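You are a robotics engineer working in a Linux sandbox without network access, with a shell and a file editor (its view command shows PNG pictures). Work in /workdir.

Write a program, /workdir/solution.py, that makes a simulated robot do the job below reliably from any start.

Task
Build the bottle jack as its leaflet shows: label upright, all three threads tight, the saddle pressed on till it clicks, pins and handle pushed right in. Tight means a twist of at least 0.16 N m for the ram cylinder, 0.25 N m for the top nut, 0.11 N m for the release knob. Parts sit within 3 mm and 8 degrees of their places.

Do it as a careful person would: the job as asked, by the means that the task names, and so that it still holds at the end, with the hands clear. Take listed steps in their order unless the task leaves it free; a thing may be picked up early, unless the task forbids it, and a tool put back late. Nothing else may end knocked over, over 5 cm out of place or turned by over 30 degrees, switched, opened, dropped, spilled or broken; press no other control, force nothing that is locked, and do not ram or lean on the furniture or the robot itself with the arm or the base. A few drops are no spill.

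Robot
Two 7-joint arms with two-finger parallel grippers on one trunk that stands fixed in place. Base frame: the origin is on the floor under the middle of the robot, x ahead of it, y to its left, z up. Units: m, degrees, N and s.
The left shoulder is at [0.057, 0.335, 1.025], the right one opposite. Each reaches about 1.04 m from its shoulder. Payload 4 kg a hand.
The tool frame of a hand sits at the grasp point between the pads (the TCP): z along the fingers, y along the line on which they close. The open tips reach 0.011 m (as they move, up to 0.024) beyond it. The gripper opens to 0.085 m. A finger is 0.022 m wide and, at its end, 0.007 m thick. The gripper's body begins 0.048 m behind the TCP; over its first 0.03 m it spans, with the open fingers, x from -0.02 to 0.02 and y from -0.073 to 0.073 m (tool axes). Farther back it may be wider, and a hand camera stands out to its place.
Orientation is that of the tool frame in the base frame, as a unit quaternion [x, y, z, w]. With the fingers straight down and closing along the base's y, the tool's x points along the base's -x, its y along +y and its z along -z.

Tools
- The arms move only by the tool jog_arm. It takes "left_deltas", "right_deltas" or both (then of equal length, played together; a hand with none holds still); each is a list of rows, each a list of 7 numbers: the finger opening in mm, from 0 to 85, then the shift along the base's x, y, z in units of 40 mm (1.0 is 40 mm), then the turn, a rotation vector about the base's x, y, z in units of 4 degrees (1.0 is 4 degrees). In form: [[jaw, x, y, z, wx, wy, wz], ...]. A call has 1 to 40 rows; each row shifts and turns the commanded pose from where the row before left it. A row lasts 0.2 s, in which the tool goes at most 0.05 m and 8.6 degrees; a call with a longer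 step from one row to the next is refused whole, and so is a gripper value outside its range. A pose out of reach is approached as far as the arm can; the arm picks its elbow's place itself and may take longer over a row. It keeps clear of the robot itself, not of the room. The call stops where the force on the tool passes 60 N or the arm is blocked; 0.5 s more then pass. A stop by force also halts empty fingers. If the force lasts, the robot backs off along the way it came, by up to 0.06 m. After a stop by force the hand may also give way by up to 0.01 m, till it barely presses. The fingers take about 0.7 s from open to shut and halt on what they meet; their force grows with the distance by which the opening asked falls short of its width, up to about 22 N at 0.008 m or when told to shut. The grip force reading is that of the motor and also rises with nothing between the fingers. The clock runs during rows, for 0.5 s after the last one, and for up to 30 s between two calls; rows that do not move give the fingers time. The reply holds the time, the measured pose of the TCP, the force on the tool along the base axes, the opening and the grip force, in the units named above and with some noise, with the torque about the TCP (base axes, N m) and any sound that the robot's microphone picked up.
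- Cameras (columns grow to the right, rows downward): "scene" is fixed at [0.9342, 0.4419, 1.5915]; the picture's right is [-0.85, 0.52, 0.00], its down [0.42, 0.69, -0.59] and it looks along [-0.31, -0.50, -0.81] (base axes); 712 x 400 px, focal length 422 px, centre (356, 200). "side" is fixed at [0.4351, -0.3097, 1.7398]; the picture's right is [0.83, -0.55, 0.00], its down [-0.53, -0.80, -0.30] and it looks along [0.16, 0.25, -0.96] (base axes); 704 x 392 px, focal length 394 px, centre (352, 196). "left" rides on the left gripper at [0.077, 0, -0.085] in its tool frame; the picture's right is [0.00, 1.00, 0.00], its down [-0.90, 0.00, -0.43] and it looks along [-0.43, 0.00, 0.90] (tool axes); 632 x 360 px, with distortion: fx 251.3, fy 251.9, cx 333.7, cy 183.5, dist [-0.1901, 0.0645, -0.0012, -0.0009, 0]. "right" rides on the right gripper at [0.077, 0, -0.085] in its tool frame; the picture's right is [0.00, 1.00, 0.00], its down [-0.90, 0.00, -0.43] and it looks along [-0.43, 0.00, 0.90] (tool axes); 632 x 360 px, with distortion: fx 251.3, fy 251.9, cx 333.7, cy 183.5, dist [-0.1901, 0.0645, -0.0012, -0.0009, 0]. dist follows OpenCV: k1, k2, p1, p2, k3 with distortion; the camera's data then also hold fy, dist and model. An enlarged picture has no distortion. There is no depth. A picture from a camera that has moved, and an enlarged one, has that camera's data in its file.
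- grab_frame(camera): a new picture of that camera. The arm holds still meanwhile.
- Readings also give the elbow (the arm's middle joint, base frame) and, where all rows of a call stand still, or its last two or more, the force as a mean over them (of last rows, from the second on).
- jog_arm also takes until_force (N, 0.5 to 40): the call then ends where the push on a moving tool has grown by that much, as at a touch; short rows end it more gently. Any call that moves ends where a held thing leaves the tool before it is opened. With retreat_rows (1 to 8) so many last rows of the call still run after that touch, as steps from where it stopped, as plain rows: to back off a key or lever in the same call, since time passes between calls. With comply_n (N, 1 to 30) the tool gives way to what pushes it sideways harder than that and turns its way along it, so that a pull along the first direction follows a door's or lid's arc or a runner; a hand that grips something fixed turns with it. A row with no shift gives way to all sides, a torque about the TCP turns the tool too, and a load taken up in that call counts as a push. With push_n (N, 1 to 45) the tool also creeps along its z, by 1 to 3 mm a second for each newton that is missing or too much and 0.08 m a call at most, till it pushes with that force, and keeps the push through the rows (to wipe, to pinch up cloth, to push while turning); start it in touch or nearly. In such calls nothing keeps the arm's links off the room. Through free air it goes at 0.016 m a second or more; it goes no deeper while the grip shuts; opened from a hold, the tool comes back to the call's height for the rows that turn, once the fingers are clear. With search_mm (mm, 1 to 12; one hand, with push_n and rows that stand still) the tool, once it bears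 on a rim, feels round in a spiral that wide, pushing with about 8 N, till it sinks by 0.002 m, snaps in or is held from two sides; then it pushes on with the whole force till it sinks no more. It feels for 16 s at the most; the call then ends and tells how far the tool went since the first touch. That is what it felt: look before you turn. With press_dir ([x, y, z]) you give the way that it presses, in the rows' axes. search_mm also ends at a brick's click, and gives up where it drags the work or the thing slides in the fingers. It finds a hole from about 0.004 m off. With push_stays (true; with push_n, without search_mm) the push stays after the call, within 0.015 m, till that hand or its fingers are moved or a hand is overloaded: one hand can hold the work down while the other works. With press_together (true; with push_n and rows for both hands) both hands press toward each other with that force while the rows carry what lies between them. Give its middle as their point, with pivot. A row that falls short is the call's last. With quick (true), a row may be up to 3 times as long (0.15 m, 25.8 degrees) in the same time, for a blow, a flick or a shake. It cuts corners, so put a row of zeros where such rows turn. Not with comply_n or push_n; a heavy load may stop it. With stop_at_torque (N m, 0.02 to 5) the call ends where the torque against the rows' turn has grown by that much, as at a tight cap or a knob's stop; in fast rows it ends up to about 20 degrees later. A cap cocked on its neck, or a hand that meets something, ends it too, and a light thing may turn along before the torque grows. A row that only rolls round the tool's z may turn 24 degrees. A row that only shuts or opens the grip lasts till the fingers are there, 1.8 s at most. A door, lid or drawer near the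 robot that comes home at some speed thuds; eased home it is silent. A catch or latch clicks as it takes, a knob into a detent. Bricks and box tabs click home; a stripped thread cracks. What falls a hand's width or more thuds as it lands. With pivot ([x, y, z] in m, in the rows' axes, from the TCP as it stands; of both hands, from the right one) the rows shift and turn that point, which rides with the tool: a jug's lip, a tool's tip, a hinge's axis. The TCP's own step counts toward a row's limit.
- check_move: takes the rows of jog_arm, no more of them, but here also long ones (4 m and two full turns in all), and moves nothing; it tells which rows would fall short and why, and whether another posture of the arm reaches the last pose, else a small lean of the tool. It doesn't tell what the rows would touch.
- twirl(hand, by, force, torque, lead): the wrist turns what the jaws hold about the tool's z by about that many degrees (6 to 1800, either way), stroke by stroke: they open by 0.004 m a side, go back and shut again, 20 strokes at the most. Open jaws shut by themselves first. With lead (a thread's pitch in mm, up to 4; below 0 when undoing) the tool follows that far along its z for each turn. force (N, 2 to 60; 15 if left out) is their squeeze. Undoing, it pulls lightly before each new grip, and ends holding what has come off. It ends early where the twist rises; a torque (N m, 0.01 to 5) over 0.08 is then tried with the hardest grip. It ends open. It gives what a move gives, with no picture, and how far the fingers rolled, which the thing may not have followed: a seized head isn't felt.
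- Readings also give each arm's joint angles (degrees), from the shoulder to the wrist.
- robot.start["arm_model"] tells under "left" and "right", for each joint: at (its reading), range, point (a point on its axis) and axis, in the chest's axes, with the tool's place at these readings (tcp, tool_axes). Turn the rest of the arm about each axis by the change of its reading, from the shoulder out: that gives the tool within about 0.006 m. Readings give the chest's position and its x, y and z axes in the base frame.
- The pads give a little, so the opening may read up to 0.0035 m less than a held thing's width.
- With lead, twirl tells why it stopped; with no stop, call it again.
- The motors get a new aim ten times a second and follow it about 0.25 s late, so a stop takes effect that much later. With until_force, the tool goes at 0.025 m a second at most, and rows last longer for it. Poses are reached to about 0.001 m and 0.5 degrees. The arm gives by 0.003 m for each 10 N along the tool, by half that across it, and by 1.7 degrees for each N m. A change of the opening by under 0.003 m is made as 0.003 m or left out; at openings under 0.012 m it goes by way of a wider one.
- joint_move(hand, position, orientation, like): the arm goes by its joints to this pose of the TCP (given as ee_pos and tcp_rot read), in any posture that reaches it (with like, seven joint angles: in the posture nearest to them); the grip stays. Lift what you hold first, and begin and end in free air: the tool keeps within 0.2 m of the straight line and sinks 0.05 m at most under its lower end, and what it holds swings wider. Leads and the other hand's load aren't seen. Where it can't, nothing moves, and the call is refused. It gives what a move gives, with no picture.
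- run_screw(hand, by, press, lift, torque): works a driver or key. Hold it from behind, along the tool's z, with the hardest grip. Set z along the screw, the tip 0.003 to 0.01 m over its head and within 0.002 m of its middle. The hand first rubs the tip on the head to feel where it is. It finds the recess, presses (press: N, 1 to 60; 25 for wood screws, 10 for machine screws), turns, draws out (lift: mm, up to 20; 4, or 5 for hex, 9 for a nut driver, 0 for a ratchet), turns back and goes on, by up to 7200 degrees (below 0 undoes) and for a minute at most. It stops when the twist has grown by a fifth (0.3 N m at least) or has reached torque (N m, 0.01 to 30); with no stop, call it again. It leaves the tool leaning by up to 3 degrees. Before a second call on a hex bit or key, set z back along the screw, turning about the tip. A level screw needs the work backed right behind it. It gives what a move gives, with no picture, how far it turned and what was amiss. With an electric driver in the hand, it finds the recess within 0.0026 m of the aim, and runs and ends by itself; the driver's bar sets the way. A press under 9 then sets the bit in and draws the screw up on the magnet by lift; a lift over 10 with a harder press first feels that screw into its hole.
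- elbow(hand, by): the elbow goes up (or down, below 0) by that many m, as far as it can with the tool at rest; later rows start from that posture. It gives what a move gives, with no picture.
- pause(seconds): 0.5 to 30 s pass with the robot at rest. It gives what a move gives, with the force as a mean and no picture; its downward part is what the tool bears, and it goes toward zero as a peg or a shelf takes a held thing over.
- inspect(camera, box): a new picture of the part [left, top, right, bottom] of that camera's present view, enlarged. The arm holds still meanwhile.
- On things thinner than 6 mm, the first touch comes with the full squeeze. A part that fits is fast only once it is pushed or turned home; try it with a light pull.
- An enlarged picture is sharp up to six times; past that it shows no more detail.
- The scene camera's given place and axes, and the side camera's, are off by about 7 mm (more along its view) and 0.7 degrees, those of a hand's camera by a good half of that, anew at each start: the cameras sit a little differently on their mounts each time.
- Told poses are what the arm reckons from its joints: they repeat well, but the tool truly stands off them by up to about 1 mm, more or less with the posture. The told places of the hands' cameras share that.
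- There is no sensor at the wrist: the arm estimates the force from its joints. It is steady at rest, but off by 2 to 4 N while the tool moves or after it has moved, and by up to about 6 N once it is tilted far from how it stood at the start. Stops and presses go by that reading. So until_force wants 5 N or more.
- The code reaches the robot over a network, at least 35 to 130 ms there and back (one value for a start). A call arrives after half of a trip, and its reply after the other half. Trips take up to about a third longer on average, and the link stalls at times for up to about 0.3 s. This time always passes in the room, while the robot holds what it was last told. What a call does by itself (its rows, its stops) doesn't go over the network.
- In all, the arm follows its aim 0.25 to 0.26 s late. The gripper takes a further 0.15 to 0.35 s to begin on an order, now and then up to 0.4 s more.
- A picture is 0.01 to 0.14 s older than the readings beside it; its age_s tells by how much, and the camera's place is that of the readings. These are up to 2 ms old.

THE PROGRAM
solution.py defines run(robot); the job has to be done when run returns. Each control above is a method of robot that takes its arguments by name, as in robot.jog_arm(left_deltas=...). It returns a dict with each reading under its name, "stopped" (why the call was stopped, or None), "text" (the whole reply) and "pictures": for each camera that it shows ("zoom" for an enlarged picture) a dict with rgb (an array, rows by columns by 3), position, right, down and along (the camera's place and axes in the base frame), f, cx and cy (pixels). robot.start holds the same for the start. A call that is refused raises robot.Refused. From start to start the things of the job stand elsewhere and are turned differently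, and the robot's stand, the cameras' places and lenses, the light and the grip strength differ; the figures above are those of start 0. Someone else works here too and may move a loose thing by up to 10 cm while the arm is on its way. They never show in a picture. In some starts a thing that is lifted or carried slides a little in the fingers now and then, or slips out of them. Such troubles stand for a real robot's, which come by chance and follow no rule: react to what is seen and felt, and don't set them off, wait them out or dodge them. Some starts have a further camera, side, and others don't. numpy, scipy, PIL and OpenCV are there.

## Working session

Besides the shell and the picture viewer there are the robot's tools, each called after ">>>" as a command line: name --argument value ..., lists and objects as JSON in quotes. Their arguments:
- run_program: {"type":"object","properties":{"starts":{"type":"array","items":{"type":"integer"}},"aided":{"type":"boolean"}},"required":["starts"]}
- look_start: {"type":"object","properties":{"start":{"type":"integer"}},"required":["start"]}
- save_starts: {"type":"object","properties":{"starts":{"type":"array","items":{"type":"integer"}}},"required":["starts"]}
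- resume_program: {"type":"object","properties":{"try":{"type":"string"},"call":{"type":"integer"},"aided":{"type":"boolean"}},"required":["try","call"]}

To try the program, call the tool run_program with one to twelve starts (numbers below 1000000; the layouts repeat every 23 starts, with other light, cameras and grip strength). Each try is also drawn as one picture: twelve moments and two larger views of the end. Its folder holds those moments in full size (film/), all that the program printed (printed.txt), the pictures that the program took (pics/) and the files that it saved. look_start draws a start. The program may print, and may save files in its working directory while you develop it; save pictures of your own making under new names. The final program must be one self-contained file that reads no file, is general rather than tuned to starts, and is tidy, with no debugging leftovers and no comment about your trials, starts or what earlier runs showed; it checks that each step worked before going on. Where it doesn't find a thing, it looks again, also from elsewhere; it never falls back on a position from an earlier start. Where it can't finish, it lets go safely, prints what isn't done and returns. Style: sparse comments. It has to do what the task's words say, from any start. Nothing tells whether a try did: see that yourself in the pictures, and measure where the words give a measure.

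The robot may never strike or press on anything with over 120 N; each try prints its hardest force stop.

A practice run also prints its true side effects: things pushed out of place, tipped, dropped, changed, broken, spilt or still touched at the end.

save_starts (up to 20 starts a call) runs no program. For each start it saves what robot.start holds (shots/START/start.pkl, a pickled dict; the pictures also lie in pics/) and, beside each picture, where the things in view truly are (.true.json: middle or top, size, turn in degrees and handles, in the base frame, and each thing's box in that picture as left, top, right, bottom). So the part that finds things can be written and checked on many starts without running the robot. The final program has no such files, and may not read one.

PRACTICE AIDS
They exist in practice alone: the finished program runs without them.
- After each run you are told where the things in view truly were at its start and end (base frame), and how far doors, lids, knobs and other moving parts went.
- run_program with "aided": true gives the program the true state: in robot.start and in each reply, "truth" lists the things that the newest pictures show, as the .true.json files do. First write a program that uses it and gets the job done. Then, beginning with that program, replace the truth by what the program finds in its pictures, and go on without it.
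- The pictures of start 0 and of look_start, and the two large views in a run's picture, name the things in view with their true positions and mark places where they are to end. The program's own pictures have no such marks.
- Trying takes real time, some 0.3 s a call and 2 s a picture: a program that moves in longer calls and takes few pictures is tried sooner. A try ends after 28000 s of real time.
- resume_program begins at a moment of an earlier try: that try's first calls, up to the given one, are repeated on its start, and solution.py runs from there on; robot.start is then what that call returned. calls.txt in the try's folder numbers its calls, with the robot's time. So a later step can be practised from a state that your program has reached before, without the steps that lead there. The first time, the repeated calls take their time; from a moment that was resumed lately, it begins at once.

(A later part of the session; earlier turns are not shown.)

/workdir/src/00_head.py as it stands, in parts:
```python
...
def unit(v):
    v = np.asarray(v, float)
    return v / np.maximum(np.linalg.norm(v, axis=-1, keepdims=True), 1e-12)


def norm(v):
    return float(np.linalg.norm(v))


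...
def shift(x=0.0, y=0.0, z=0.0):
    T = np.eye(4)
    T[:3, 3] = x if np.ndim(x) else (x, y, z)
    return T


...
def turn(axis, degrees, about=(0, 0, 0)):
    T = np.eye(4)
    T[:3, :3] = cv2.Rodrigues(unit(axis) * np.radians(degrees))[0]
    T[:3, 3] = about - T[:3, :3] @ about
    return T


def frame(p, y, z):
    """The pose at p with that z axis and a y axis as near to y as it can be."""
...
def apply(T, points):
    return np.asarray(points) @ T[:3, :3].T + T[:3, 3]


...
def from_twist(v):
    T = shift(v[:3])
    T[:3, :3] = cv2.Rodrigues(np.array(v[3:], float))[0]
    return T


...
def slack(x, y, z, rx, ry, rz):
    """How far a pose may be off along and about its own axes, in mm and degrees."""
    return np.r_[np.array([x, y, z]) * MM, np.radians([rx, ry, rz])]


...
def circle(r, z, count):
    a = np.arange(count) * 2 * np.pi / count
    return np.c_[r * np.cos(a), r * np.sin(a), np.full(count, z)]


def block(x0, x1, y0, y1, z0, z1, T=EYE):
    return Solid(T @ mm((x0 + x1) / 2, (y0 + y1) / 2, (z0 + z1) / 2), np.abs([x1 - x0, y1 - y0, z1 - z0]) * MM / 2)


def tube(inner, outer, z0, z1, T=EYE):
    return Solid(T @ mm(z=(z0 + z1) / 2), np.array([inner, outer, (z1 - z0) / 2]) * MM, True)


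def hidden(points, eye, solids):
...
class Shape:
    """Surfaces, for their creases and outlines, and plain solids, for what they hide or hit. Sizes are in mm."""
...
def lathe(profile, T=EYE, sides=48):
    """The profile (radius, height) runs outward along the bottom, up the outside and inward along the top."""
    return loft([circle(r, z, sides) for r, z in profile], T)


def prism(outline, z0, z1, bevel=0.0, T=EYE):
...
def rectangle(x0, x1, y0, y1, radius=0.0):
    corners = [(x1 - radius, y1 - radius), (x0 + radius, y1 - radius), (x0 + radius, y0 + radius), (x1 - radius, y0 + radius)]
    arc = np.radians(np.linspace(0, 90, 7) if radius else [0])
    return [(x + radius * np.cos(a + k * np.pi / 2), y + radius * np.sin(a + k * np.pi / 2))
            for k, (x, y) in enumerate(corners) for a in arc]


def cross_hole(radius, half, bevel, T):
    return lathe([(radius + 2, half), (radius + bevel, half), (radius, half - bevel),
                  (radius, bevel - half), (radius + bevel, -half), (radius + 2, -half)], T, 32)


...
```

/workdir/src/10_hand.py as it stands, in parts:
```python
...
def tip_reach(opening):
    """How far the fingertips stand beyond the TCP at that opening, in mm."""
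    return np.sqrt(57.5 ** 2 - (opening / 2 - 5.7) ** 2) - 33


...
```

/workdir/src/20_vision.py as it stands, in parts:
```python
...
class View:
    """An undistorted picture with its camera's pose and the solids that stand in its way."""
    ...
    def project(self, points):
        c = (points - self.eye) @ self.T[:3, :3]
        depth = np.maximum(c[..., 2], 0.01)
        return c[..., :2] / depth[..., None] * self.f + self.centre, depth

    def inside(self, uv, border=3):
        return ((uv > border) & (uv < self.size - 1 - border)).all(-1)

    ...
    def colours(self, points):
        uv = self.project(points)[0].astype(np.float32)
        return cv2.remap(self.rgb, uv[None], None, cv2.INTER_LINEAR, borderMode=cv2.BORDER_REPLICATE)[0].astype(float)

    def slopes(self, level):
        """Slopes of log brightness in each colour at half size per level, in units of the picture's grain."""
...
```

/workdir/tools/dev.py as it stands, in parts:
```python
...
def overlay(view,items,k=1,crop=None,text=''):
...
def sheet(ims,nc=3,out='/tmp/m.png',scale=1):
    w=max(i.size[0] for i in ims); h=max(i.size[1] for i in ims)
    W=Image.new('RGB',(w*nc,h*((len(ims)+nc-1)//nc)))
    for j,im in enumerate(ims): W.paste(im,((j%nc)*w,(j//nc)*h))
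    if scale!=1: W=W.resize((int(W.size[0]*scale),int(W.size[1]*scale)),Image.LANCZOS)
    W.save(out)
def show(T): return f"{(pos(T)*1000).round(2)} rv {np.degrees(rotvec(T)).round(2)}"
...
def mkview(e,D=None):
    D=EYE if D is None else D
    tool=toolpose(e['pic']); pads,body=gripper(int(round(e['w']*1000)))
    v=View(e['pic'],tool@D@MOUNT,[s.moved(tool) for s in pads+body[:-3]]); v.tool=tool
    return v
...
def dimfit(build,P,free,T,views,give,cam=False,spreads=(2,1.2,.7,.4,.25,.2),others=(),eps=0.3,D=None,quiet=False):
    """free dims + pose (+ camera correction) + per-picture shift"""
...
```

View /tmp/m.png

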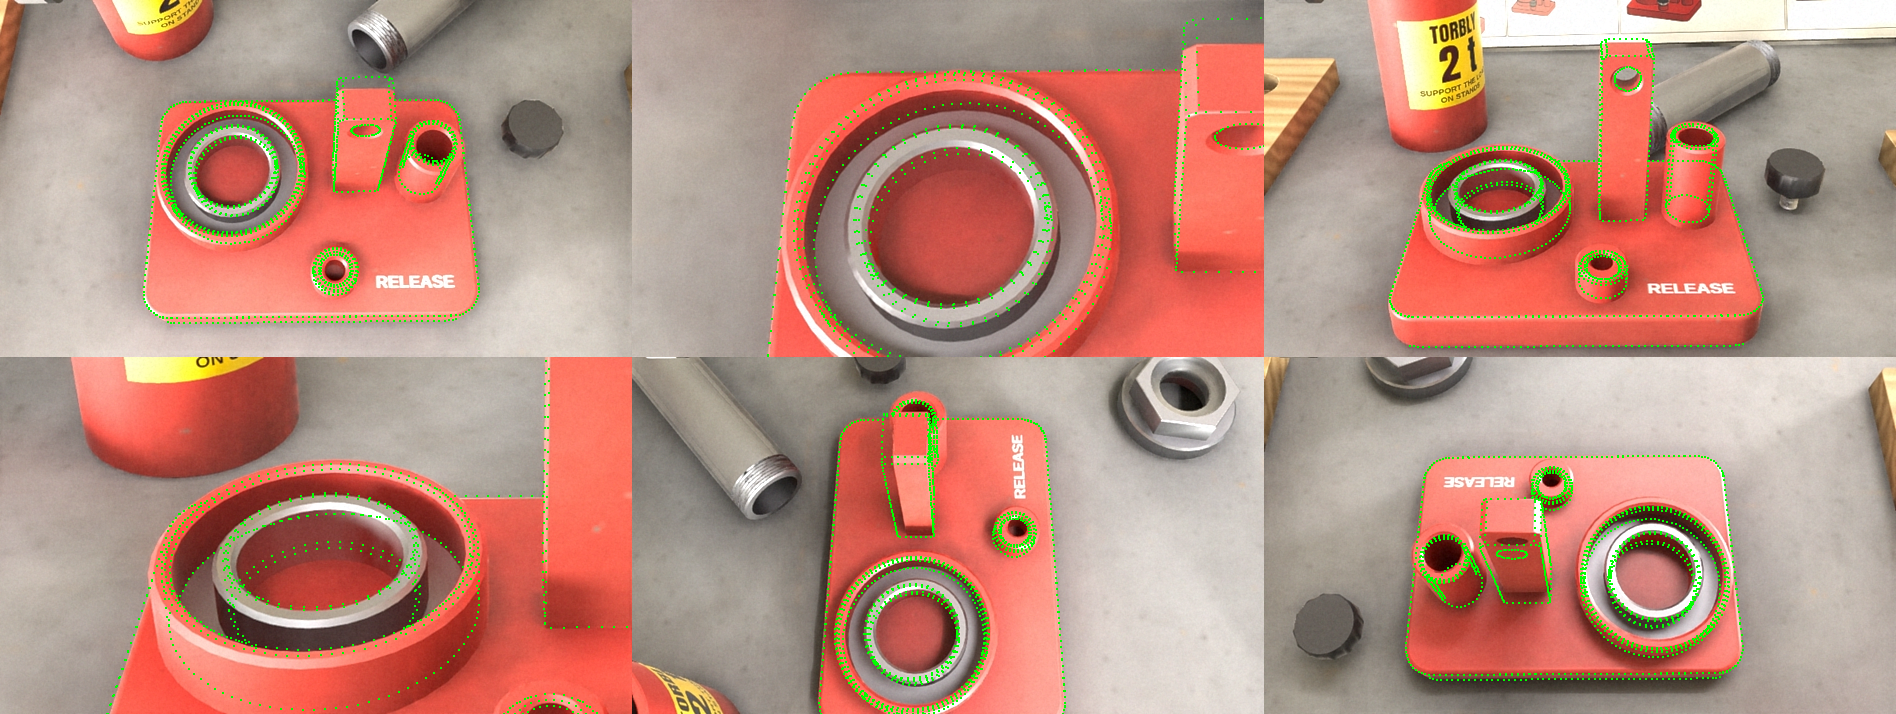

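```bash
cd /workdir; cat >> tools/dev.py <<'EOF'
def sift_calib(es,eps=0.25):
    sift=cv2.SIFT_create(contrastThreshold=0.008,enable_precise_upscale=True); F=[]; groups={}
    for e in es:
        v=mkview(e); g=cv2.cvtColor(v.rgb,cv2.COLOR_RGB2GRAY)
        k,d=sift.detectAndCompute(g,None); uv=np.array([p.pt for p in k]); sz=np.array([p.size for p in k])
        ray=unit(np.c_[(uv-v.centre)/v.f,np.ones(len(uv))])
        ok=~hidden(v.eye+ray@v.T[:3,:3].T*0.3,v.eye,v.screens)&(sz/v.f<0.02)
        d=np.sqrt(d/d.sum(1,keepdims=True))
        F.append((groups.setdefault(tuple(np.round(pos(v.tool),3)),len(groups)),v.tool,ray[ok]@MOUNT[:3,:3].T,d[ok]))
    M=[]
    for i,a in enumerate(F):
        for b in F[:i]:
            if a[0]==b[0]: continue
            s=a[3]@b[3].T; j=s.argmax(1); o=np.sort(s,1); good=(np.sqrt(2-2*o[:,-1].clip(0,1))<0.8*np.sqrt(2-2*o[:,-2].clip(0,1)))&(s.argmax(0)[j]==np.arange(len(j)))
            for k in np.flatnonzero(good): M.append((a[0],b[0],a[1],b[1],a[2][k],b[2][j[k]]))
    ga,gb,Ta,Tb,ra,rb=map(np.array,zip(*M)); n=len(groups)
    def res(x,full=False):
        D=from_twist(x[:6]); E=x[6:].reshape(-1,3); c=apply(D,pos(MOUNT))
        def f(T,r,g): return T[:,:3,:3]@c+T[:,:3,3]+E[g], np.einsum('nij,nj->ni',T[:,:3,:3],r@D[:3,:3].T)
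        (oa,da),(ob,db)=f(Ta,ra,ga),f(Tb,rb,gb); nn=unit(np.cross(da,db))
        r=((oa-ob)*nn).sum(1)
        if full:
            t=(np.cross(ob-oa,db)*nn).sum(1)/np.linalg.norm(np.cross(da,db),axis=1); return r,oa+da*t[:,None]
        return r
    x=np.zeros(6+3*n); pr=np.r_[slack(4,4,4,.5,.5,.5),[eps*MM]*(3*n)]
    for s in (6,3,1.5,.7,.4,.25,.2,.2):
        r,Pt=res(x,True); w=((Pt[:,2]>0.72)&(Pt[:,2]<1.05))/(1+(r/(s*MM))**2)/(s*MM)
        o=least_squares(lambda x:np.r_[res(x)*w,x/pr],x,x_scale=pr); x=o.x
    r,Pt=res(x,True); inl=abs(r)<0.5*MM
    sd=np.sqrt(np.diag(np.linalg.inv(o.jac.T@o.jac)))
    print('matches',len(r),'inl',inl.sum(),'rms',r[inl].std()*1000,'D',show(from_twist(x[:6])),'sd',sd[:3]*1000,np.degrees(sd[3:6])); print('E',(x[6:]*1000).round(2).reshape(-1,3).tolist())
    z=Pt[inl][:,2]; print('z hist',[(round(b,4),c) for c,b in zip(*np.histogram(z,np.arange(.73,.765,.001))) if c>8])
    return from_twist(x[:6])
EOF
cat > /tmp/t.py <<'EOF'
exec(open('/workdir/tools/dev.py').read())
log=pickle.load(open('runs/007_start14/log.pkl','rb'))
Ds={h:sift_calib([e for e in log if e['tag']!='pads' and e['hand']==h]) for h in('right','left')}
pickle.dump(Ds,open('/tmp/D14.pkl','wb'))
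EOF
time python3 /tmp/t.py
```

```text
matches 17995 inl 2732 rms 0.18811632180686463 D [-2.17 -3.   -3.29] rv [-0.12 -0.41  0.33] sd [0.143 0.119 0.377] [0.01  0.013 0.025]
E [[0.15, -0.14, 0.19], [0.04, -0.13, 0.12], [-0.08, 0.06, -0.13], [-0.14, 0.12, -0.05], [-0.1, -0.06, 0.05], [0.24, 0.07, 0.09], [-0.06, 0.2, -0.13], [-0.04, -0.25, -0.03], [-0.0, 0.02, 0.09], [0.03, 0.03, -0.05], [-0.04, 0.07, -0.16]]
z hist [(np.float64(0.738), np.int64(9)), (np.float64(0.739), np.int64(43)), (np.float64(0.74), np.int64(40)), (np.float64(0.741), np.int64(17)), (np.float64(0.742), np.int64(13)), (np.float64(0.743), np.int64(11)), (np.float64(0.744), np.int64(14)), (np.float64(0.745), np.int64(11)), (np.float64(0.746), np.int64(9)), (np.float64(0.747), np.int64(10)), (np.float64(0.75), np.int64(10)), (np.float64(0.752), np.int64(11)), (np.float64(0.753), np.int64(12)), (np.float64(0.754), np.int64(9)), (np.float64(0.755), np.int64(115)), (np.float64(0.756), np.int64(149)), (np.float64(0.757), np.int64(128)), (np.float64(0.758), np.int64(155)), (np.float64(0.759), np.int64(38)), (np.float64(0.76), np.int64(9)), (np.float64(0.764), np.int64(13))]
matches 2376 inl 914 rms 0.19674152628181077 D [-3.83 -2.77  1.13] rv [-0.11  0.11 -0.01] sd [0.244 0.187 0.518] [0.022 0.03  0.042]
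E [[0.04, 0.02, -0.26], [-0.04, -0.09, 0.15], [-0.01, -0.03, 0.19], [0.03, 0.09, 0.04], [-0.02, -0.01, -0.05], [-0.09, 0.01, -0.02], [0.06, -0.17, 0.02], [0.02, 0.18, -0.06]]
z hist [(np.float64(0.736), np.int64(16)), (np.float64(0.737), np.int64(24)), (np.float64(0.738), np.int64(74)), (np.float64(0.739), np.int64(21)), (np.float64(0.751), np.int64(11)), (np.float64(0.753), np.int64(18)), (np.float64(0.754), np.int64(37)), (np.float64(0.755), np.int64(71)), (np.float64(0.756), np.int64(114)), (np.float64(0.757), np.int64(48)), (np.float64(0.758), np.int64(24)), (np.float64(0.759), np.int64(10))]
real	0m15.854s
user	0m26.378s
sys	0m0.963s
```

```bash
cd /workdir; cat >> tools/dev.py <<'EOF'
def rectify(v,T,ext,ppm=8,grid=5,text=''):
    """picture of the plane z=0 of T; ext=(x0,x1,y0,y1) mm; x to the right, y up"""
    x0,x1,y0,y1=ext; xs=x0+(np.arange(int((x1-x0)*ppm))+.5)/ppm; ys=y1-(np.arange(int((y1-y0)*ppm))+.5)/ppm
    G=np.stack([*np.meshgrid(xs,ys),np.zeros((len(ys),len(xs)))],-1)*MM
    uv=v.project(apply(T,G))[0].astype(np.float32)
    im=Image.fromarray(cv2.remap(v.rgb,uv,None,cv2.INTER_CUBIC)); d=ImageDraw.Draw(im)
    for x in np.arange(np.ceil(x0/grid)*grid,x1,grid):
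        for y in np.arange(np.ceil(y0/grid)*grid,y1,grid):
            u,w=(x-x0)*ppm-.5,(y1-y)*ppm-.5; d.line([u-2,w,u+2,w],fill=(0,255,0)); d.line([u,w-2,u,w+2],fill=(0,255,0))
        if x%(2*grid)==0: d.text(((x-x0)*ppm-5,im.size[1]-11),f'{x:.0f}',fill=(0,255,255))
    for y in np.arange(np.ceil(y0/grid/2)*grid*2,y1,grid*2): d.text((1,(y1-y)*ppm-6),f'{y:.0f}',fill=(0,255,255))
    d.text((25,2),text,fill=(255,255,0))
    return im
EOF
cat > /tmp/t.py <<'EOF'
exec(open('/workdir/tools/dev.py').read())
log=pickle.load(open('runs/007_start14/log.pkl','rb')); Ds=pickle.load(open('/tmp/D14.pkl','rb'))
from scipy.ndimage import gaussian_filter1d
for e in log[:8]:
    if e['tag']!='pads': continue
    v=View(e['pic'],Ds[e['hand']]@MOUNT); w=e['w']*1000; tip=tip_reach(w)
    def edges(p0,p1,k=3):
        t=np.linspace(0,1,401); P=np.array(p0)+np.outer(t,np.subtract(p1,p0))
        g=np.gradient(gaussian_filter1d(v.colours(P*MM).mean(1),5)); out=[]
        for s in (1,-1): out.append(P[np.argmax(s*g)])
        return out
    s=f"{e['hand']} w={w:.1f} tip={tip:.1f} "
    for sg in (1,-1):
        for dz in (30,10):
            a,b=edges((11,sg*(w/2-2),tip-dz),(11,sg*(w/2+10),tip-dz)); s+=f" y[{abs(a[1])-w/2:.2f},{abs(b[1])-w/2:.2f}]"
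        a,_=edges((11,sg*(w/2+4),tip-44),(11,sg*(w/2+4),tip-30)); _,b=edges((11,sg*(w/2+4),tip-12),(11,sg*(w/2+4),tip+2)); s+=f" z[{a[2]-tip:.2f},{b[2]-tip:.2f}] |"
    print(s)
e=log[1]; v=View(e['pic'],Ds['right']@MOUNT)
ims=[rectify(v,frame([0.011,0,0],-Z,-X),(-45,45,-30,30),8,text='side face plane'),rectify(v,frame([0,0.025,0],-Z,Y),(-20,20,-30,30),8,text='pad plane')]
sheet(ims,2)
EOF
time python3 /tmp/t.py
```

```text
right w=85.1 tip=11.1  y[1.84,6.97] y[1.81,6.91] z[-36.83,-2.52] | y[1.87,6.97] y[1.81,6.88] z[-36.86,-1.08] |
right w=50.4 tip=21.1  y[1.57,6.67] y[1.57,6.70] z[-36.76,-2.62] | y[1.66,6.73] y[1.60,6.64] z[-36.79,-2.83] |
right w=20.4 tip=24.3  y[1.48,6.61] y[1.54,6.58] z[-36.76,-2.62] | y[1.60,6.70] y[1.57,-0.74] z[-36.79,-1.22] |
right w=85.1 tip=11.1  y[1.78,6.91] y[1.78,6.88] z[-36.79,-2.48] | y[1.81,6.94] y[1.78,6.85] z[-36.83,-1.08] |
left w=85.1 tip=11.1  y[1.63,6.76] y[1.60,6.70] z[-37.11,-3.07] | y[1.45,6.64] y[1.48,6.61] z[-37.11,-2.90] |
left w=50.4 tip=21.1  y[1.57,6.70] y[1.51,6.67] z[-37.03,-2.87] | y[1.33,6.49] y[1.36,6.43] z[-37.00,-2.16] |
left w=20.4 tip=24.3  y[1.60,6.73] y[1.60,-1.13] z[-37.07,-3.07] | y[1.39,6.52] y[1.39,-0.77] z[-37.00,-3.95] |
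left w=85.1 tip=11.1  y[1.66,6.79] y[1.60,6.70] z[-37.11,-3.04] | y[1.45,6.64] y[1.45,6.61] z[-37.07,-2.90] |
real	0m0.839s
user	0m0.881s
sys	0m0.113s
```

View /tmp/m.png

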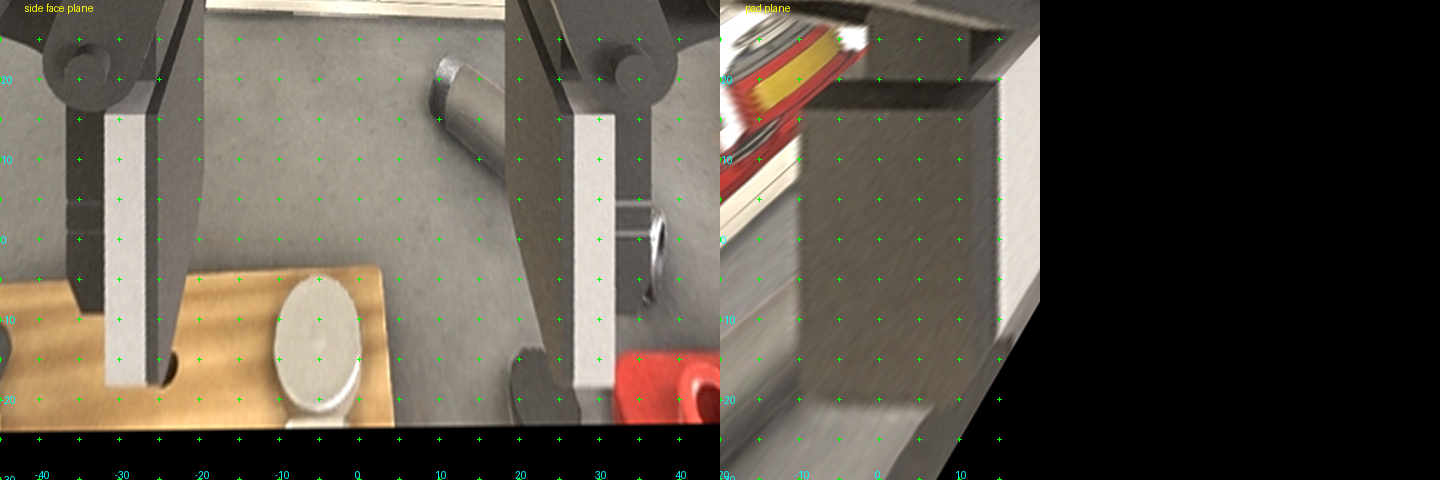

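```bash
cd /workdir; cat >> tools/dev.py <<'EOF'
def sweep(views,T,rs,zs,n=72):
    a=np.arange(n)*2*np.pi/n; R,Zs,A=np.meshgrid(rs,zs,a); acc=np.zeros(R.shape[:2]); cnt=np.zeros(R.shape[:2])
    P=apply(T,np.stack([R*np.cos(A),R*np.sin(A),Zs],-1)*MM); Tn=np.stack([-np.sin(A),np.cos(A),0*A],-1)@T[:3,:3].T
    for v in views:
        uv=v.project(P)[0]; t=unit(v.project(P+Tn*1e-4)[0]-uv); ins=v.inside(uv)
        m=uv.reshape(len(zs),-1,2).astype(np.float32)
        gx,gy=(cv2.remap(g,m,None,cv2.INTER_LINEAR).reshape(*R.shape,3) for g in v.slopes(0))
        ac=np.linalg.norm(gx*t[...,1:]-gy*t[...,:1],axis=-1); al=np.linalg.norm(gx*t[...,:1]+gy*t[...,1:],axis=-1)
        s=np.sqrt(np.maximum(ac-4*al,0)); acc+=(s*ins).sum(-1); cnt+=ins.sum(-1)
    return acc/np.maximum(cnt,20)
def profile(views,T,rr,zr,search=2,ppm=12,text='',top=10):
    from scipy.ndimage import maximum_filter
    rs=np.arange(*rr,0.4); zs=np.arange(*zr,0.5)
    for st in ((search/2,search/4,.2,.1) if search else ()):
        c=[(np.sort(sweep(views,T@mm(x*st,y*st),rs,zs,36).ravel())[-6:].mean(),x,y) for x in(-1,0,1) for y in(-1,0,1)]
        _,x,y=max(c); T=T@mm(x*st,y*st)
    rs=np.arange(*rr,0.1); zs=np.arange(*zr,0.2); S=sweep(views,T,rs,zs)
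    pk=np.argwhere((S==maximum_filter(S,(7,7)))&(S>0.4*S.max())); pk=sorted(pk,key=lambda p:-S[tuple(p)])[:top]
    print(text,(pos(T)*1000).round(2),' '.join(f"({rs[j]:.1f},{zs[i]:.1f}):{S[i,j]:.1f}" for i,j in sorted(pk,key=lambda p:-p[1])))
    im=cv2.applyColorMap((S[::-1]/S.max()*255).astype(np.uint8),cv2.COLORMAP_INFERNO)[...,::-1]
    im=Image.fromarray(im).resize((int((rr[1]-rr[0])*ppm),int((zr[1]-zr[0])*ppm)),Image.BILINEAR); d=ImageDraw.Draw(im)
    for r in range(int(np.ceil(rr[0]/5)*5),int(rr[1]),5):
        d.text(((r-rr[0])*ppm,im.size[1]-11),str(r),fill=(0,255,255))
        for z in range(int(np.ceil(zr[0]/5)*5),int(zr[1]),5): d.point(((r-rr[0])*ppm,(zr[1]-z)*ppm),fill=(0,255,0)); d.text((0,(zr[1]-z)*ppm-5),str(z),fill=(0,255,255))
    d.text((25,2),text,fill=(255,255,0))
    return im
EOF
cat > /tmp/t.py <<'EOF'
exec(open('/workdir/tools/dev.py').read())
log=pickle.load(open('runs/007_start14/log.pkl','rb')); Ds=pickle.load(open('/tmp/D14.pkl','rb'))
def V(*tags): return [mkview(e,Ds[e['hand']]) for e in log if e['tag'] in tags]
ims=[profile(V('socket','base'),shift(.603,-.004,.74),(12,37),(12,36),text='socket',top=14),
 profile(V('base'),shift(.603,-.089,.74),(3,15),(42,62),text='pump'),
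 profile(V('base'),shift(.559,-.049,.74),(2,14),(14,32),text='boss'),
 profile(V('knob'),shift(.62,-.142,.74),(2,16),(0,31),text='knob',search=1),
 profile(V('tank'),shift(.697,.04,.74),(20,32),(85,105),text='tank',search=1),
 profile(V('saddle','plunger'),shift(.635,-.23,.74),(2,21),(14,32),text='saddle',search=1),
 profile(V('nut','base'),shift(.47,-.123,.74),(8,32),(0,30),text='nut',search=1,top=14),
 profile(V('ramtop','ram'),shift(.63,.255,.74),(2,15),(145,160),text='ram'),
 profile(V('oring'),shift(.53,.159,.74),(15,33),(16,36),text='oring'),
 profile(V('wiper'),shift(.542,.254,.74),(6,21),(16,36),text='wiper')]
sheet(ims,5)
EOF
time python3 /tmp/t.py
```

```text
socket [601.2  -5.8 740. ] (31.0,26.4):2.2 (30.2,29.6):2.5 (30.2,25.4):2.2 (29.0,28.0):2.2 (28.5,23.8):1.9 (28.4,23.0):1.9 (27.4,27.4):2.2 (27.1,18.2):2.1 (26.5,29.6):2.0 (21.3,27.4):2.2 (20.2,26.4):2.0 (18.9,29.4):3.0 (18.9,25.4):2.5 (18.8,27.6):2.7
pump [601.2 -89.7 740. ] (11.6,49.0):0.7 (9.4,55.2):1.7 (8.8,52.6):1.6 (7.7,58.8):0.7 (7.5,49.8):1.2 (6.8,53.4):1.7 (6.0,57.6):0.7
boss [557.2 -49.4 740. ] (8.6,26.8):1.4 (8.4,29.8):1.2 (7.5,25.6):1.3 (6.0,23.8):1.4 (5.7,27.4):1.5 (5.1,30.0):1.5 (4.5,17.4):1.5 (4.1,25.8):2.3 (3.9,28.6):1.7 (3.6,15.0):1.0
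knob [ 620.35 -141.65  740.  ] (12.6,16.2):1.1 (12.2,15.8):1.0 (12.0,26.8):2.6 (4.2,2.6):1.2
tank [696.9  40.4 740. ] (27.9,99.4):2.5 (24.7,99.6):4.5
saddle [ 634.15 -229.4   740.  ] (17.8,27.6):2.9
nut [ 470.   -122.65  740.  ] (28.5,10.8):3.1 (27.4,11.8):2.0 (18.0,25.8):3.5 (13.0,17.8):1.9 (12.3,21.4):4.2
ram [629.5 255.8 740. ] (11.9,153.4):3.3 (11.2,154.6):2.1 (6.1,152.8):3.8 (5.1,150.8):1.5 (4.7,155.2):1.6 (4.5,150.6):1.6
oring [529.7 159.1 740. ] (28.1,27.4):5.8 (28.0,22.4):2.8 (26.0,30.6):3.3 (25.8,33.0):3.1 (25.7,24.0):2.9 (25.2,25.0):2.8 (24.6,32.0):3.1 (24.2,26.8):4.0 (22.5,25.0):3.1 (21.8,28.2):6.3
wiper [542.1 253.9 740. ] (16.8,27.8):4.9 (14.7,30.4):3.4 (13.1,23.2):2.8 (12.6,28.2):5.0 (11.7,33.2):2.8 (11.6,27.2):3.1 (11.3,21.0):2.8 (11.0,33.6):2.8 (10.7,28.2):6.6
real	0m39.994s
user	0m38.236s
sys	0m3.456s
```

View /tmp/m.png

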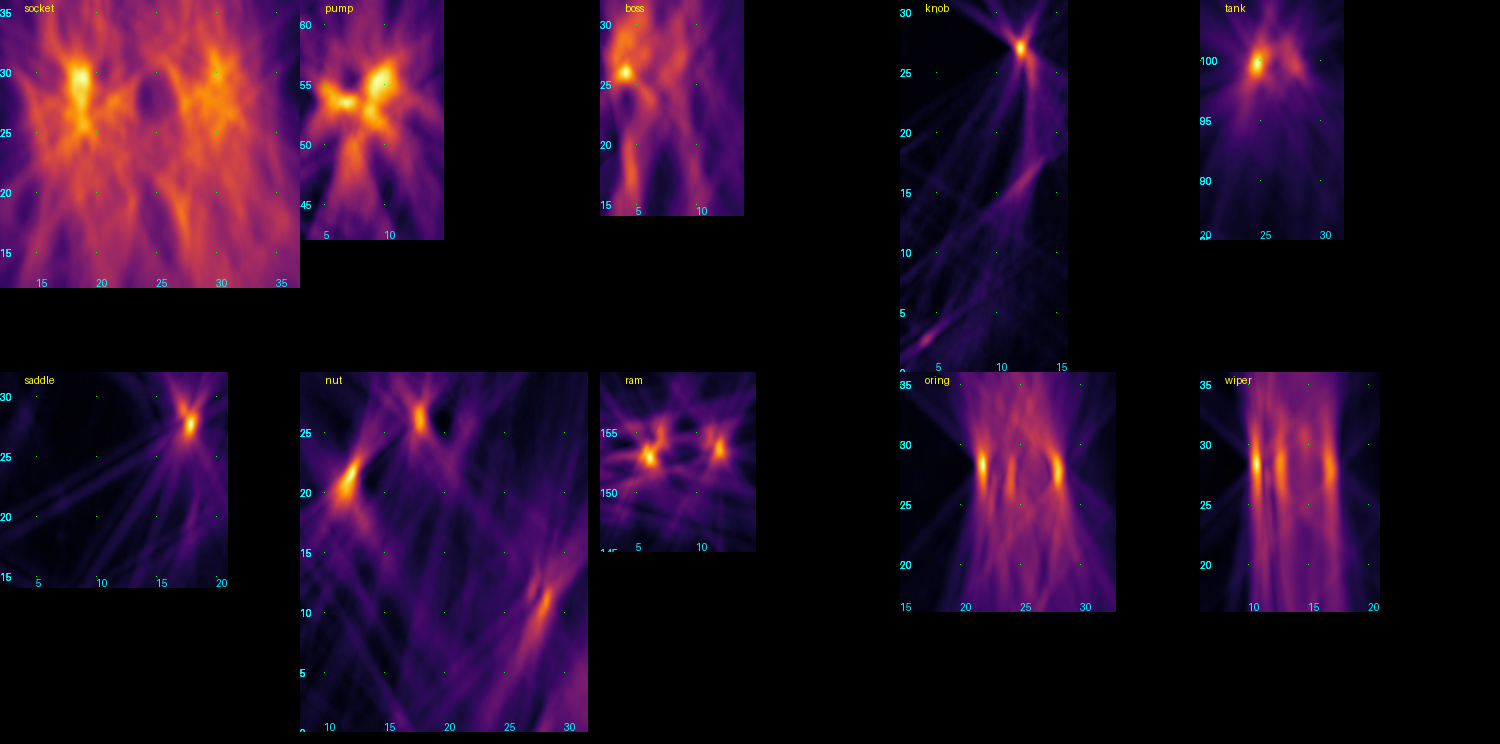

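```bash
cd /workdir; cat > /tmp/t.py <<'EOF'
exec(open('/workdir/tools/dev.py').read())
log=pickle.load(open('runs/007_start14/log.pkl','rb')); Ds=pickle.load(open('/tmp/D14.pkl','rb'))
def V(*tags): return [mkview(e,Ds[e['hand']]) for e in log if e['tag'] in tags]
b=V('base'); s=V('socket')
ims=[rectify(b[0],shift(.589,-.04,.74+.016)@turn(Z,-90),(-80,80,-60,60),4,text='z16'),
 rectify(b[0],shift(.600,-.005,.74+.03)@turn(Z,-90),(-40,40,-30,30),8,text='z30'),
 rectify(b[3],shift(.600,-.005,.74+.03)@turn(Z,-90),(-40,40,-30,30),8,text='z30 from behind'),
 rectify(b[1],frame([.593,-.005,.74],Z,-X),(0,107,20,100),6,text='post front'),
 rectify(V('saddle')[2],frame([.568,-.228,.74],Z,-X),(-25,25,30,90),8,text='plunger'),
 rectify(V('pins')[0],shift(.452,-.256,.775)@turn(Z,-92),(-48,48,-30,30),6.6,text='pins')]
sheet(ims,3)
EOF
time python3 /tmp/t.py
```

```text
real	0m1.348s
user	0m1.420s
sys	0m0.127s
```

View /tmp/m.png

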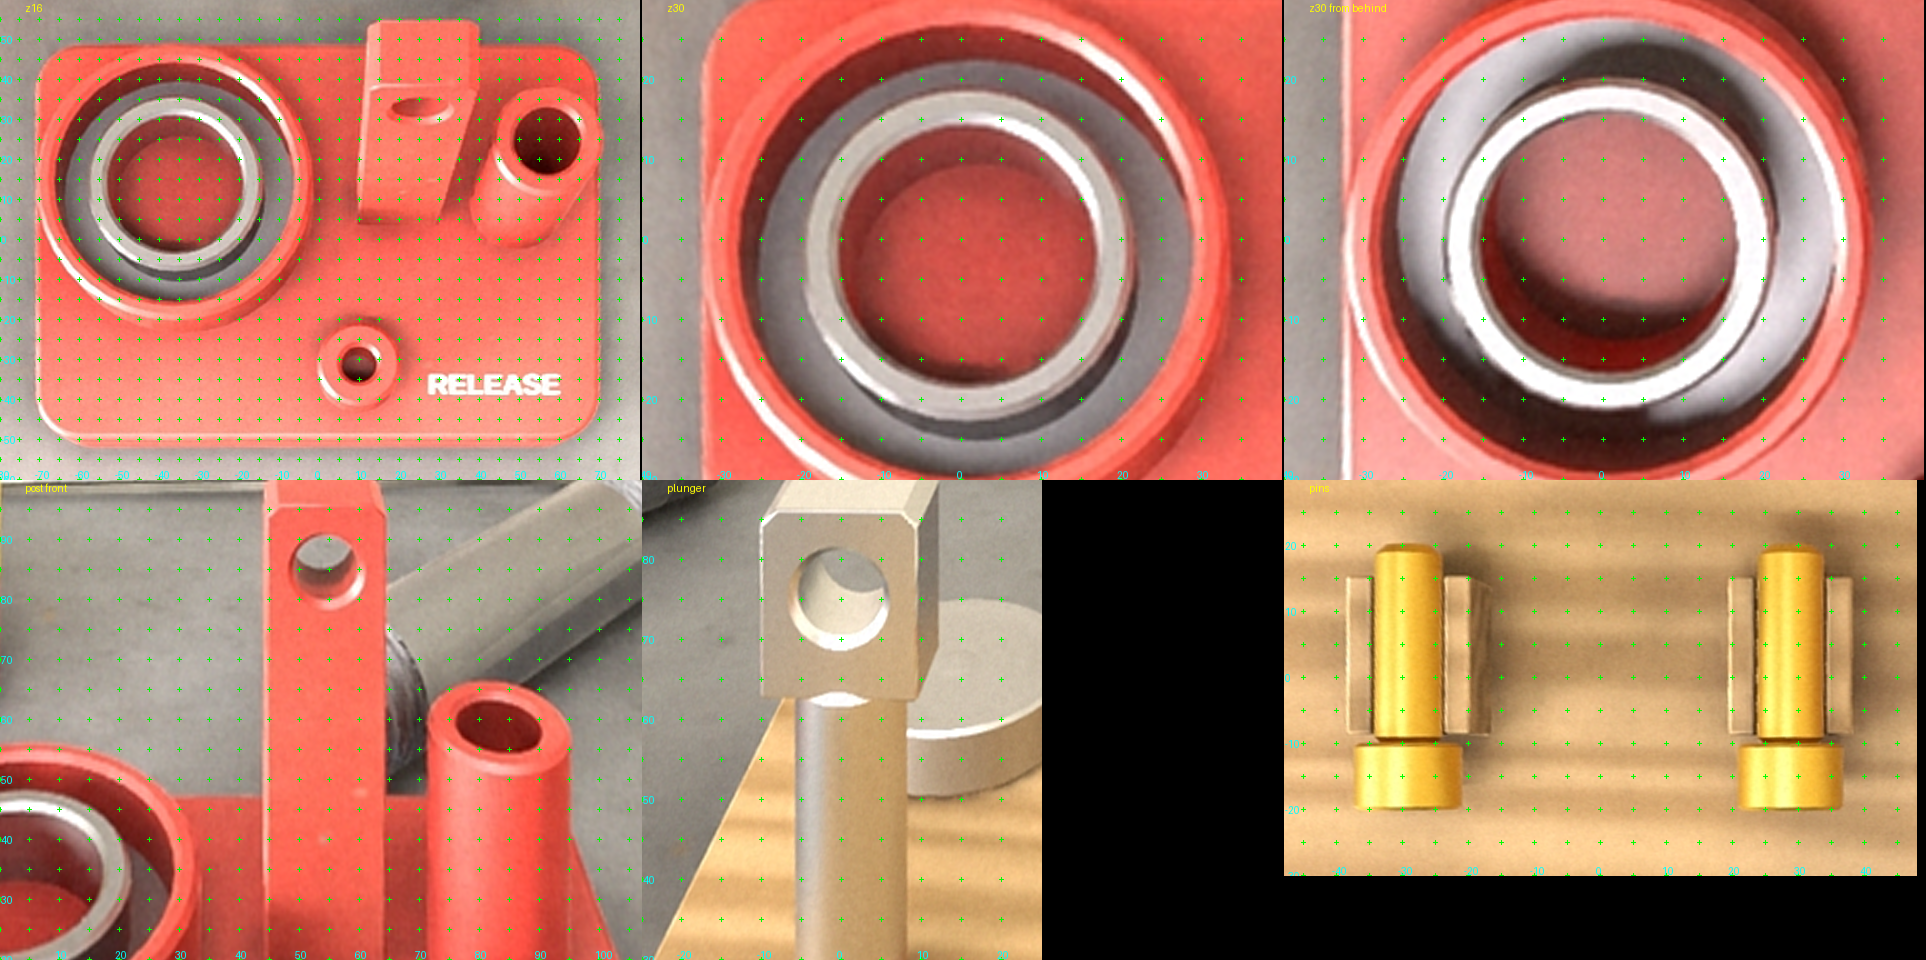

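```bash
cd /workdir; cat > /tmp/t.py <<'EOF'
exec(open('/workdir/tools/dev.py').read())
log=pickle.load(open('runs/007_start14/log.pkl','rb')); Ds=pickle.load(open('/tmp/D14.pkl','rb'))
def V(*tags): return [mkview(e,Ds[e['hand']]) for e in log if e['tag'] in tags]
S=(.5,.35,.25,.2,.15)
def base(x0,x1,y0,y1,h,cr,ro,ri,rh,so,si,sh,fl,py,px,pw,ph,hz,hr,by,bo,bi,bh,kx,ky,ko,ki,kh,c,ci,pc,sc,sci,bev,bci,kci):
    K=mm(kx,ky);Bp=mm(0,by)
    return Shape([prism(rectangle(x0,x1,y0,y1,cr),0,h,bev),
      lathe([(ro+1,h),(ro,h),(ro,rh-c),(ro-c,rh),(ri+ci,rh),(ri,rh-ci),(ri,fl),(so,fl),(so,sh-sc),(so-sc,sh),(si+sci,sh),(si,sh-sci),(si,h),(0,h)]),
      prism([(-pw+pc,-ph),(pw-pc,-ph),(pw,-ph+pc),(pw,-h),(-pw,-h),(-pw,-ph+pc)],-px,px,0,mm(0,py)@turn(Z,90)@turn(X,-90)),
      cross_hole(hr,px,1,mm(0,py,hz)@ALONG_X),
      lathe([(bo+1,h),(bo,h),(bo,bh-c),(bo-c,bh),(bi+bci,bh),(bi,bh-bci),(bi,h)],Bp,32),
      lathe([(ko+1,h),(ko,h),(ko,kh-c),(ko-c,kh),(ki+kci,kh),(ki,kh-kci),(ki,h)],K,32)],
      [block(x0,x1,y0,y1,0,h),tube(ri,ro,h,rh),tube(si,so,h,sh),block(-px,px,py-pw,py+pw,h,ph),tube(bi,bo,h,bh,Bp),tube(ki,ko,h,kh,K)])
P=dict(x0=-60,x1=40,y0=-105,y1=37,h=16,cr=12,ro=32.5,ri=28.6,rh=30,so=20.3,si=16.3,sh=30,fl=18,py=-54,px=7,pw=10,ph=96,hz=85,hr=5.3,by=-84,bo=11.3,bi=7.2,bh=55,kx=-44,ky=-44,ko=9.5,ki=4.2,kh=27,c=.8,ci=1,pc=2,sc=.8,sci=1,bev=1,bci=1,kci=1)
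vs=V('base','socket'); T=shift(.599,-.0058,.74)
P,T,_=dimfit(base,P,['kx','ky','by','py','x0','x1','y0','y1'],T,vs,slack(1,1,.2,0,0,.1),spreads=(1,.7,.5,.3),eps=.15)
P,T,_=dimfit(base,P,list(P),T,vs,slack(1,1,.2,0,0,.1),spreads=S[1:],eps=.15)
ims=[overlay(vs[i],[(base(**P),T)]) for i in (0,1,2)]
def plunger(r,z0,w,d,hz,hr,top,pc):
    return Shape([prism([(-w+pc,-top),(w-pc,-top),(w,-top+pc),(w,-z0),(-w,-z0),(-w,-top+pc)],-d,d,0,turn(Z,90)@turn(X,-90)),cross_hole(hr,d,1,mm(z=hz)@ALONG_X),lathe([(r,12.1),(r,z0)],sides=32)],[block(-d,d,-w,w,z0,top),tube(0,r,0,z0)])
vs=V('plunger','saddle'); P,T,_=dimfit(plunger,dict(r=6.7,z0=57,w=10,d=7,hz=69,hr=5.3,top=80,pc=2),'r z0 w d hz hr pc'.split(),shift(.575,-.228,.746)@turn(Z,-2),vs,slack(1,1,.5,0,0,1),spreads=S,eps=.15)
ims.append(overlay(vs[4],[(plunger(**P),T)]))
def nut(R,h1,c,af,r1,z2,r2,hb,z1):
    return Shape([lathe([(0,0),(R,0),(R,h1-c),(R-c,h1),(af,h1)]),prism(circle(af/np.cos(np.pi/6),0,6)[:,:2],h1,26,hb),lathe([(r1+2,26),(r1,26),(r1-1,25),(r1-1,z2),(r2,z2),(r2,z1)])],[tube(r2,R,0,h1),tube(r1-1,af,h1,26),tube(r2,af,h1,z2)])
vs=V('nut','base'); P,T,_=dimfit(nut,dict(R=28.5,h1=12,c=1,af=21,r1=18,z2=21.5,r2=12.4,hb=1,z1=8),'R h1 c af r1 z2 r2 hb'.split(),shift(.47,-.1227,.74)@turn(Z,-128),vs,slack(1,1,.3,0,0,2),spreads=S,eps=.15)
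ims+=[overlay(vs[i],[(nut(**P),T)]) for i in (2,5)]
def lever(x0,x1,x2,w,z0,z1,r,zc,h1,h2,hz,ri):
    return Shape([prism(rectangle(x0,x1,-w,w),z0,z1),cross_hole(5.3,w,1,mm(h1,0,hz)@ALONG_Y),cross_hole(5.3,w,1,mm(h2,0,hz)@ALONG_Y),lathe([(r,x1),(r,x2-1),(r-1,x2),(ri+1,x2),(ri,x2-1),(ri,x1)],mm(z=zc)@ALONG_X)],[block(x0,x1,-w,w,z0,z1),tube(ri,r,x1,x2,mm(z=zc)@ALONG_X)])
vs=V('lever')
ims+=[rectify(vs[0],shift(.395,.041,.7635)@turn(Z,146),(-55,55,-25,25),5.7),rectify(vs[1],shift(.395,.041,.7385)@turn(Z,146)@frame([0,-.0105,0],Z,-Y),(-55,55,-10,40),5.7)]
vs=V('cyl')
ims+=[rectify(vs[2],shift(.706,-.113,.756)@turn(Z,-48+90),(-70,70,-30,30),4.5)]
sheet(ims,3)
EOF
time python3 /tmp/t.py
```

```text
T [598.93  -5.54 740.68] rv [ 0.   -0.    0.04] score [0.62 0.6  0.58 0.47 0.61 0.64 0.62 0.64 0.55 0.49]
   kx=-42.83(0.06) ky=-43.72(0.06) by=-84.37(0.06) py=-53.84(0.04) x0=-59.93(0.04) x1=39.63(0.03) y0=-104.39(0.05) y1=36.64(0.04)
T [599.03  -5.56 740.51] rv [ 0. -0. -0.] score [0.69 0.68 0.69 0.64 0.7  0.75 0.7  0.76 0.69 0.63]
   x0=-59.85(0.03) x1=39.77(0.03) y0=-104.55(0.05) y1=36.81(0.03) h=15.27(0.06) cr=11.58(0.08) ro=32.93(0.02) ri=28.47(0.02) rh=30.54(0.06) so=20.09(0.02) si=16.26(0.02) sh=29.60(0.06) fl=19.11(0.08) py=-53.93(0.03) px=5.97(0.02) pw=9.91(0.02) ph=95.12(0.09) hz=83.98(0.13) hr=5.35(0.07) by=-83.94(0.05) bo=12.05(0.02) bi=7.04(0.03) bh=55.50(0.07) kx=-42.99(0.04) ky=-43.78(0.03) ko=9.88(0.02) ki=4.07(0.04) kh=26.95(0.08) c=1.12(0.02) ci=1.28(0.02) pc=1.99(0.06) sc=-0.01(0.02) sci=1.03(0.02) bev=0.58(0.02) bci=1.00(0.06) kci=0.14(0.06)
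T [ 574.54 -227.37  745.76] rv [ 0.   -0.   -1.98] score [0.68 0.69 0.65 0.7  0.72 0.75]
   r=6.99(0.03) z0=56.80(0.12) w=10.00(0.03) d=5.97(0.03) hz=69.06(0.11) hr=5.51(0.06) pc=2.00(0.06)
T [ 470.15 -122.75  739.63] rv [  -0.     -0.   -128.19] score [0.65 0.59 0.56 0.64 0.59 0.62]
   R=28.23(0.02) h1=11.58(0.05) c=1.02(0.03) af=21.80(0.02) r1=18.14(0.02) z2=21.07(0.08) r2=11.85(0.04) hb=0.37(0.03)
real	0m4.850s
user	0m6.973s
sys	0m0.112s
```

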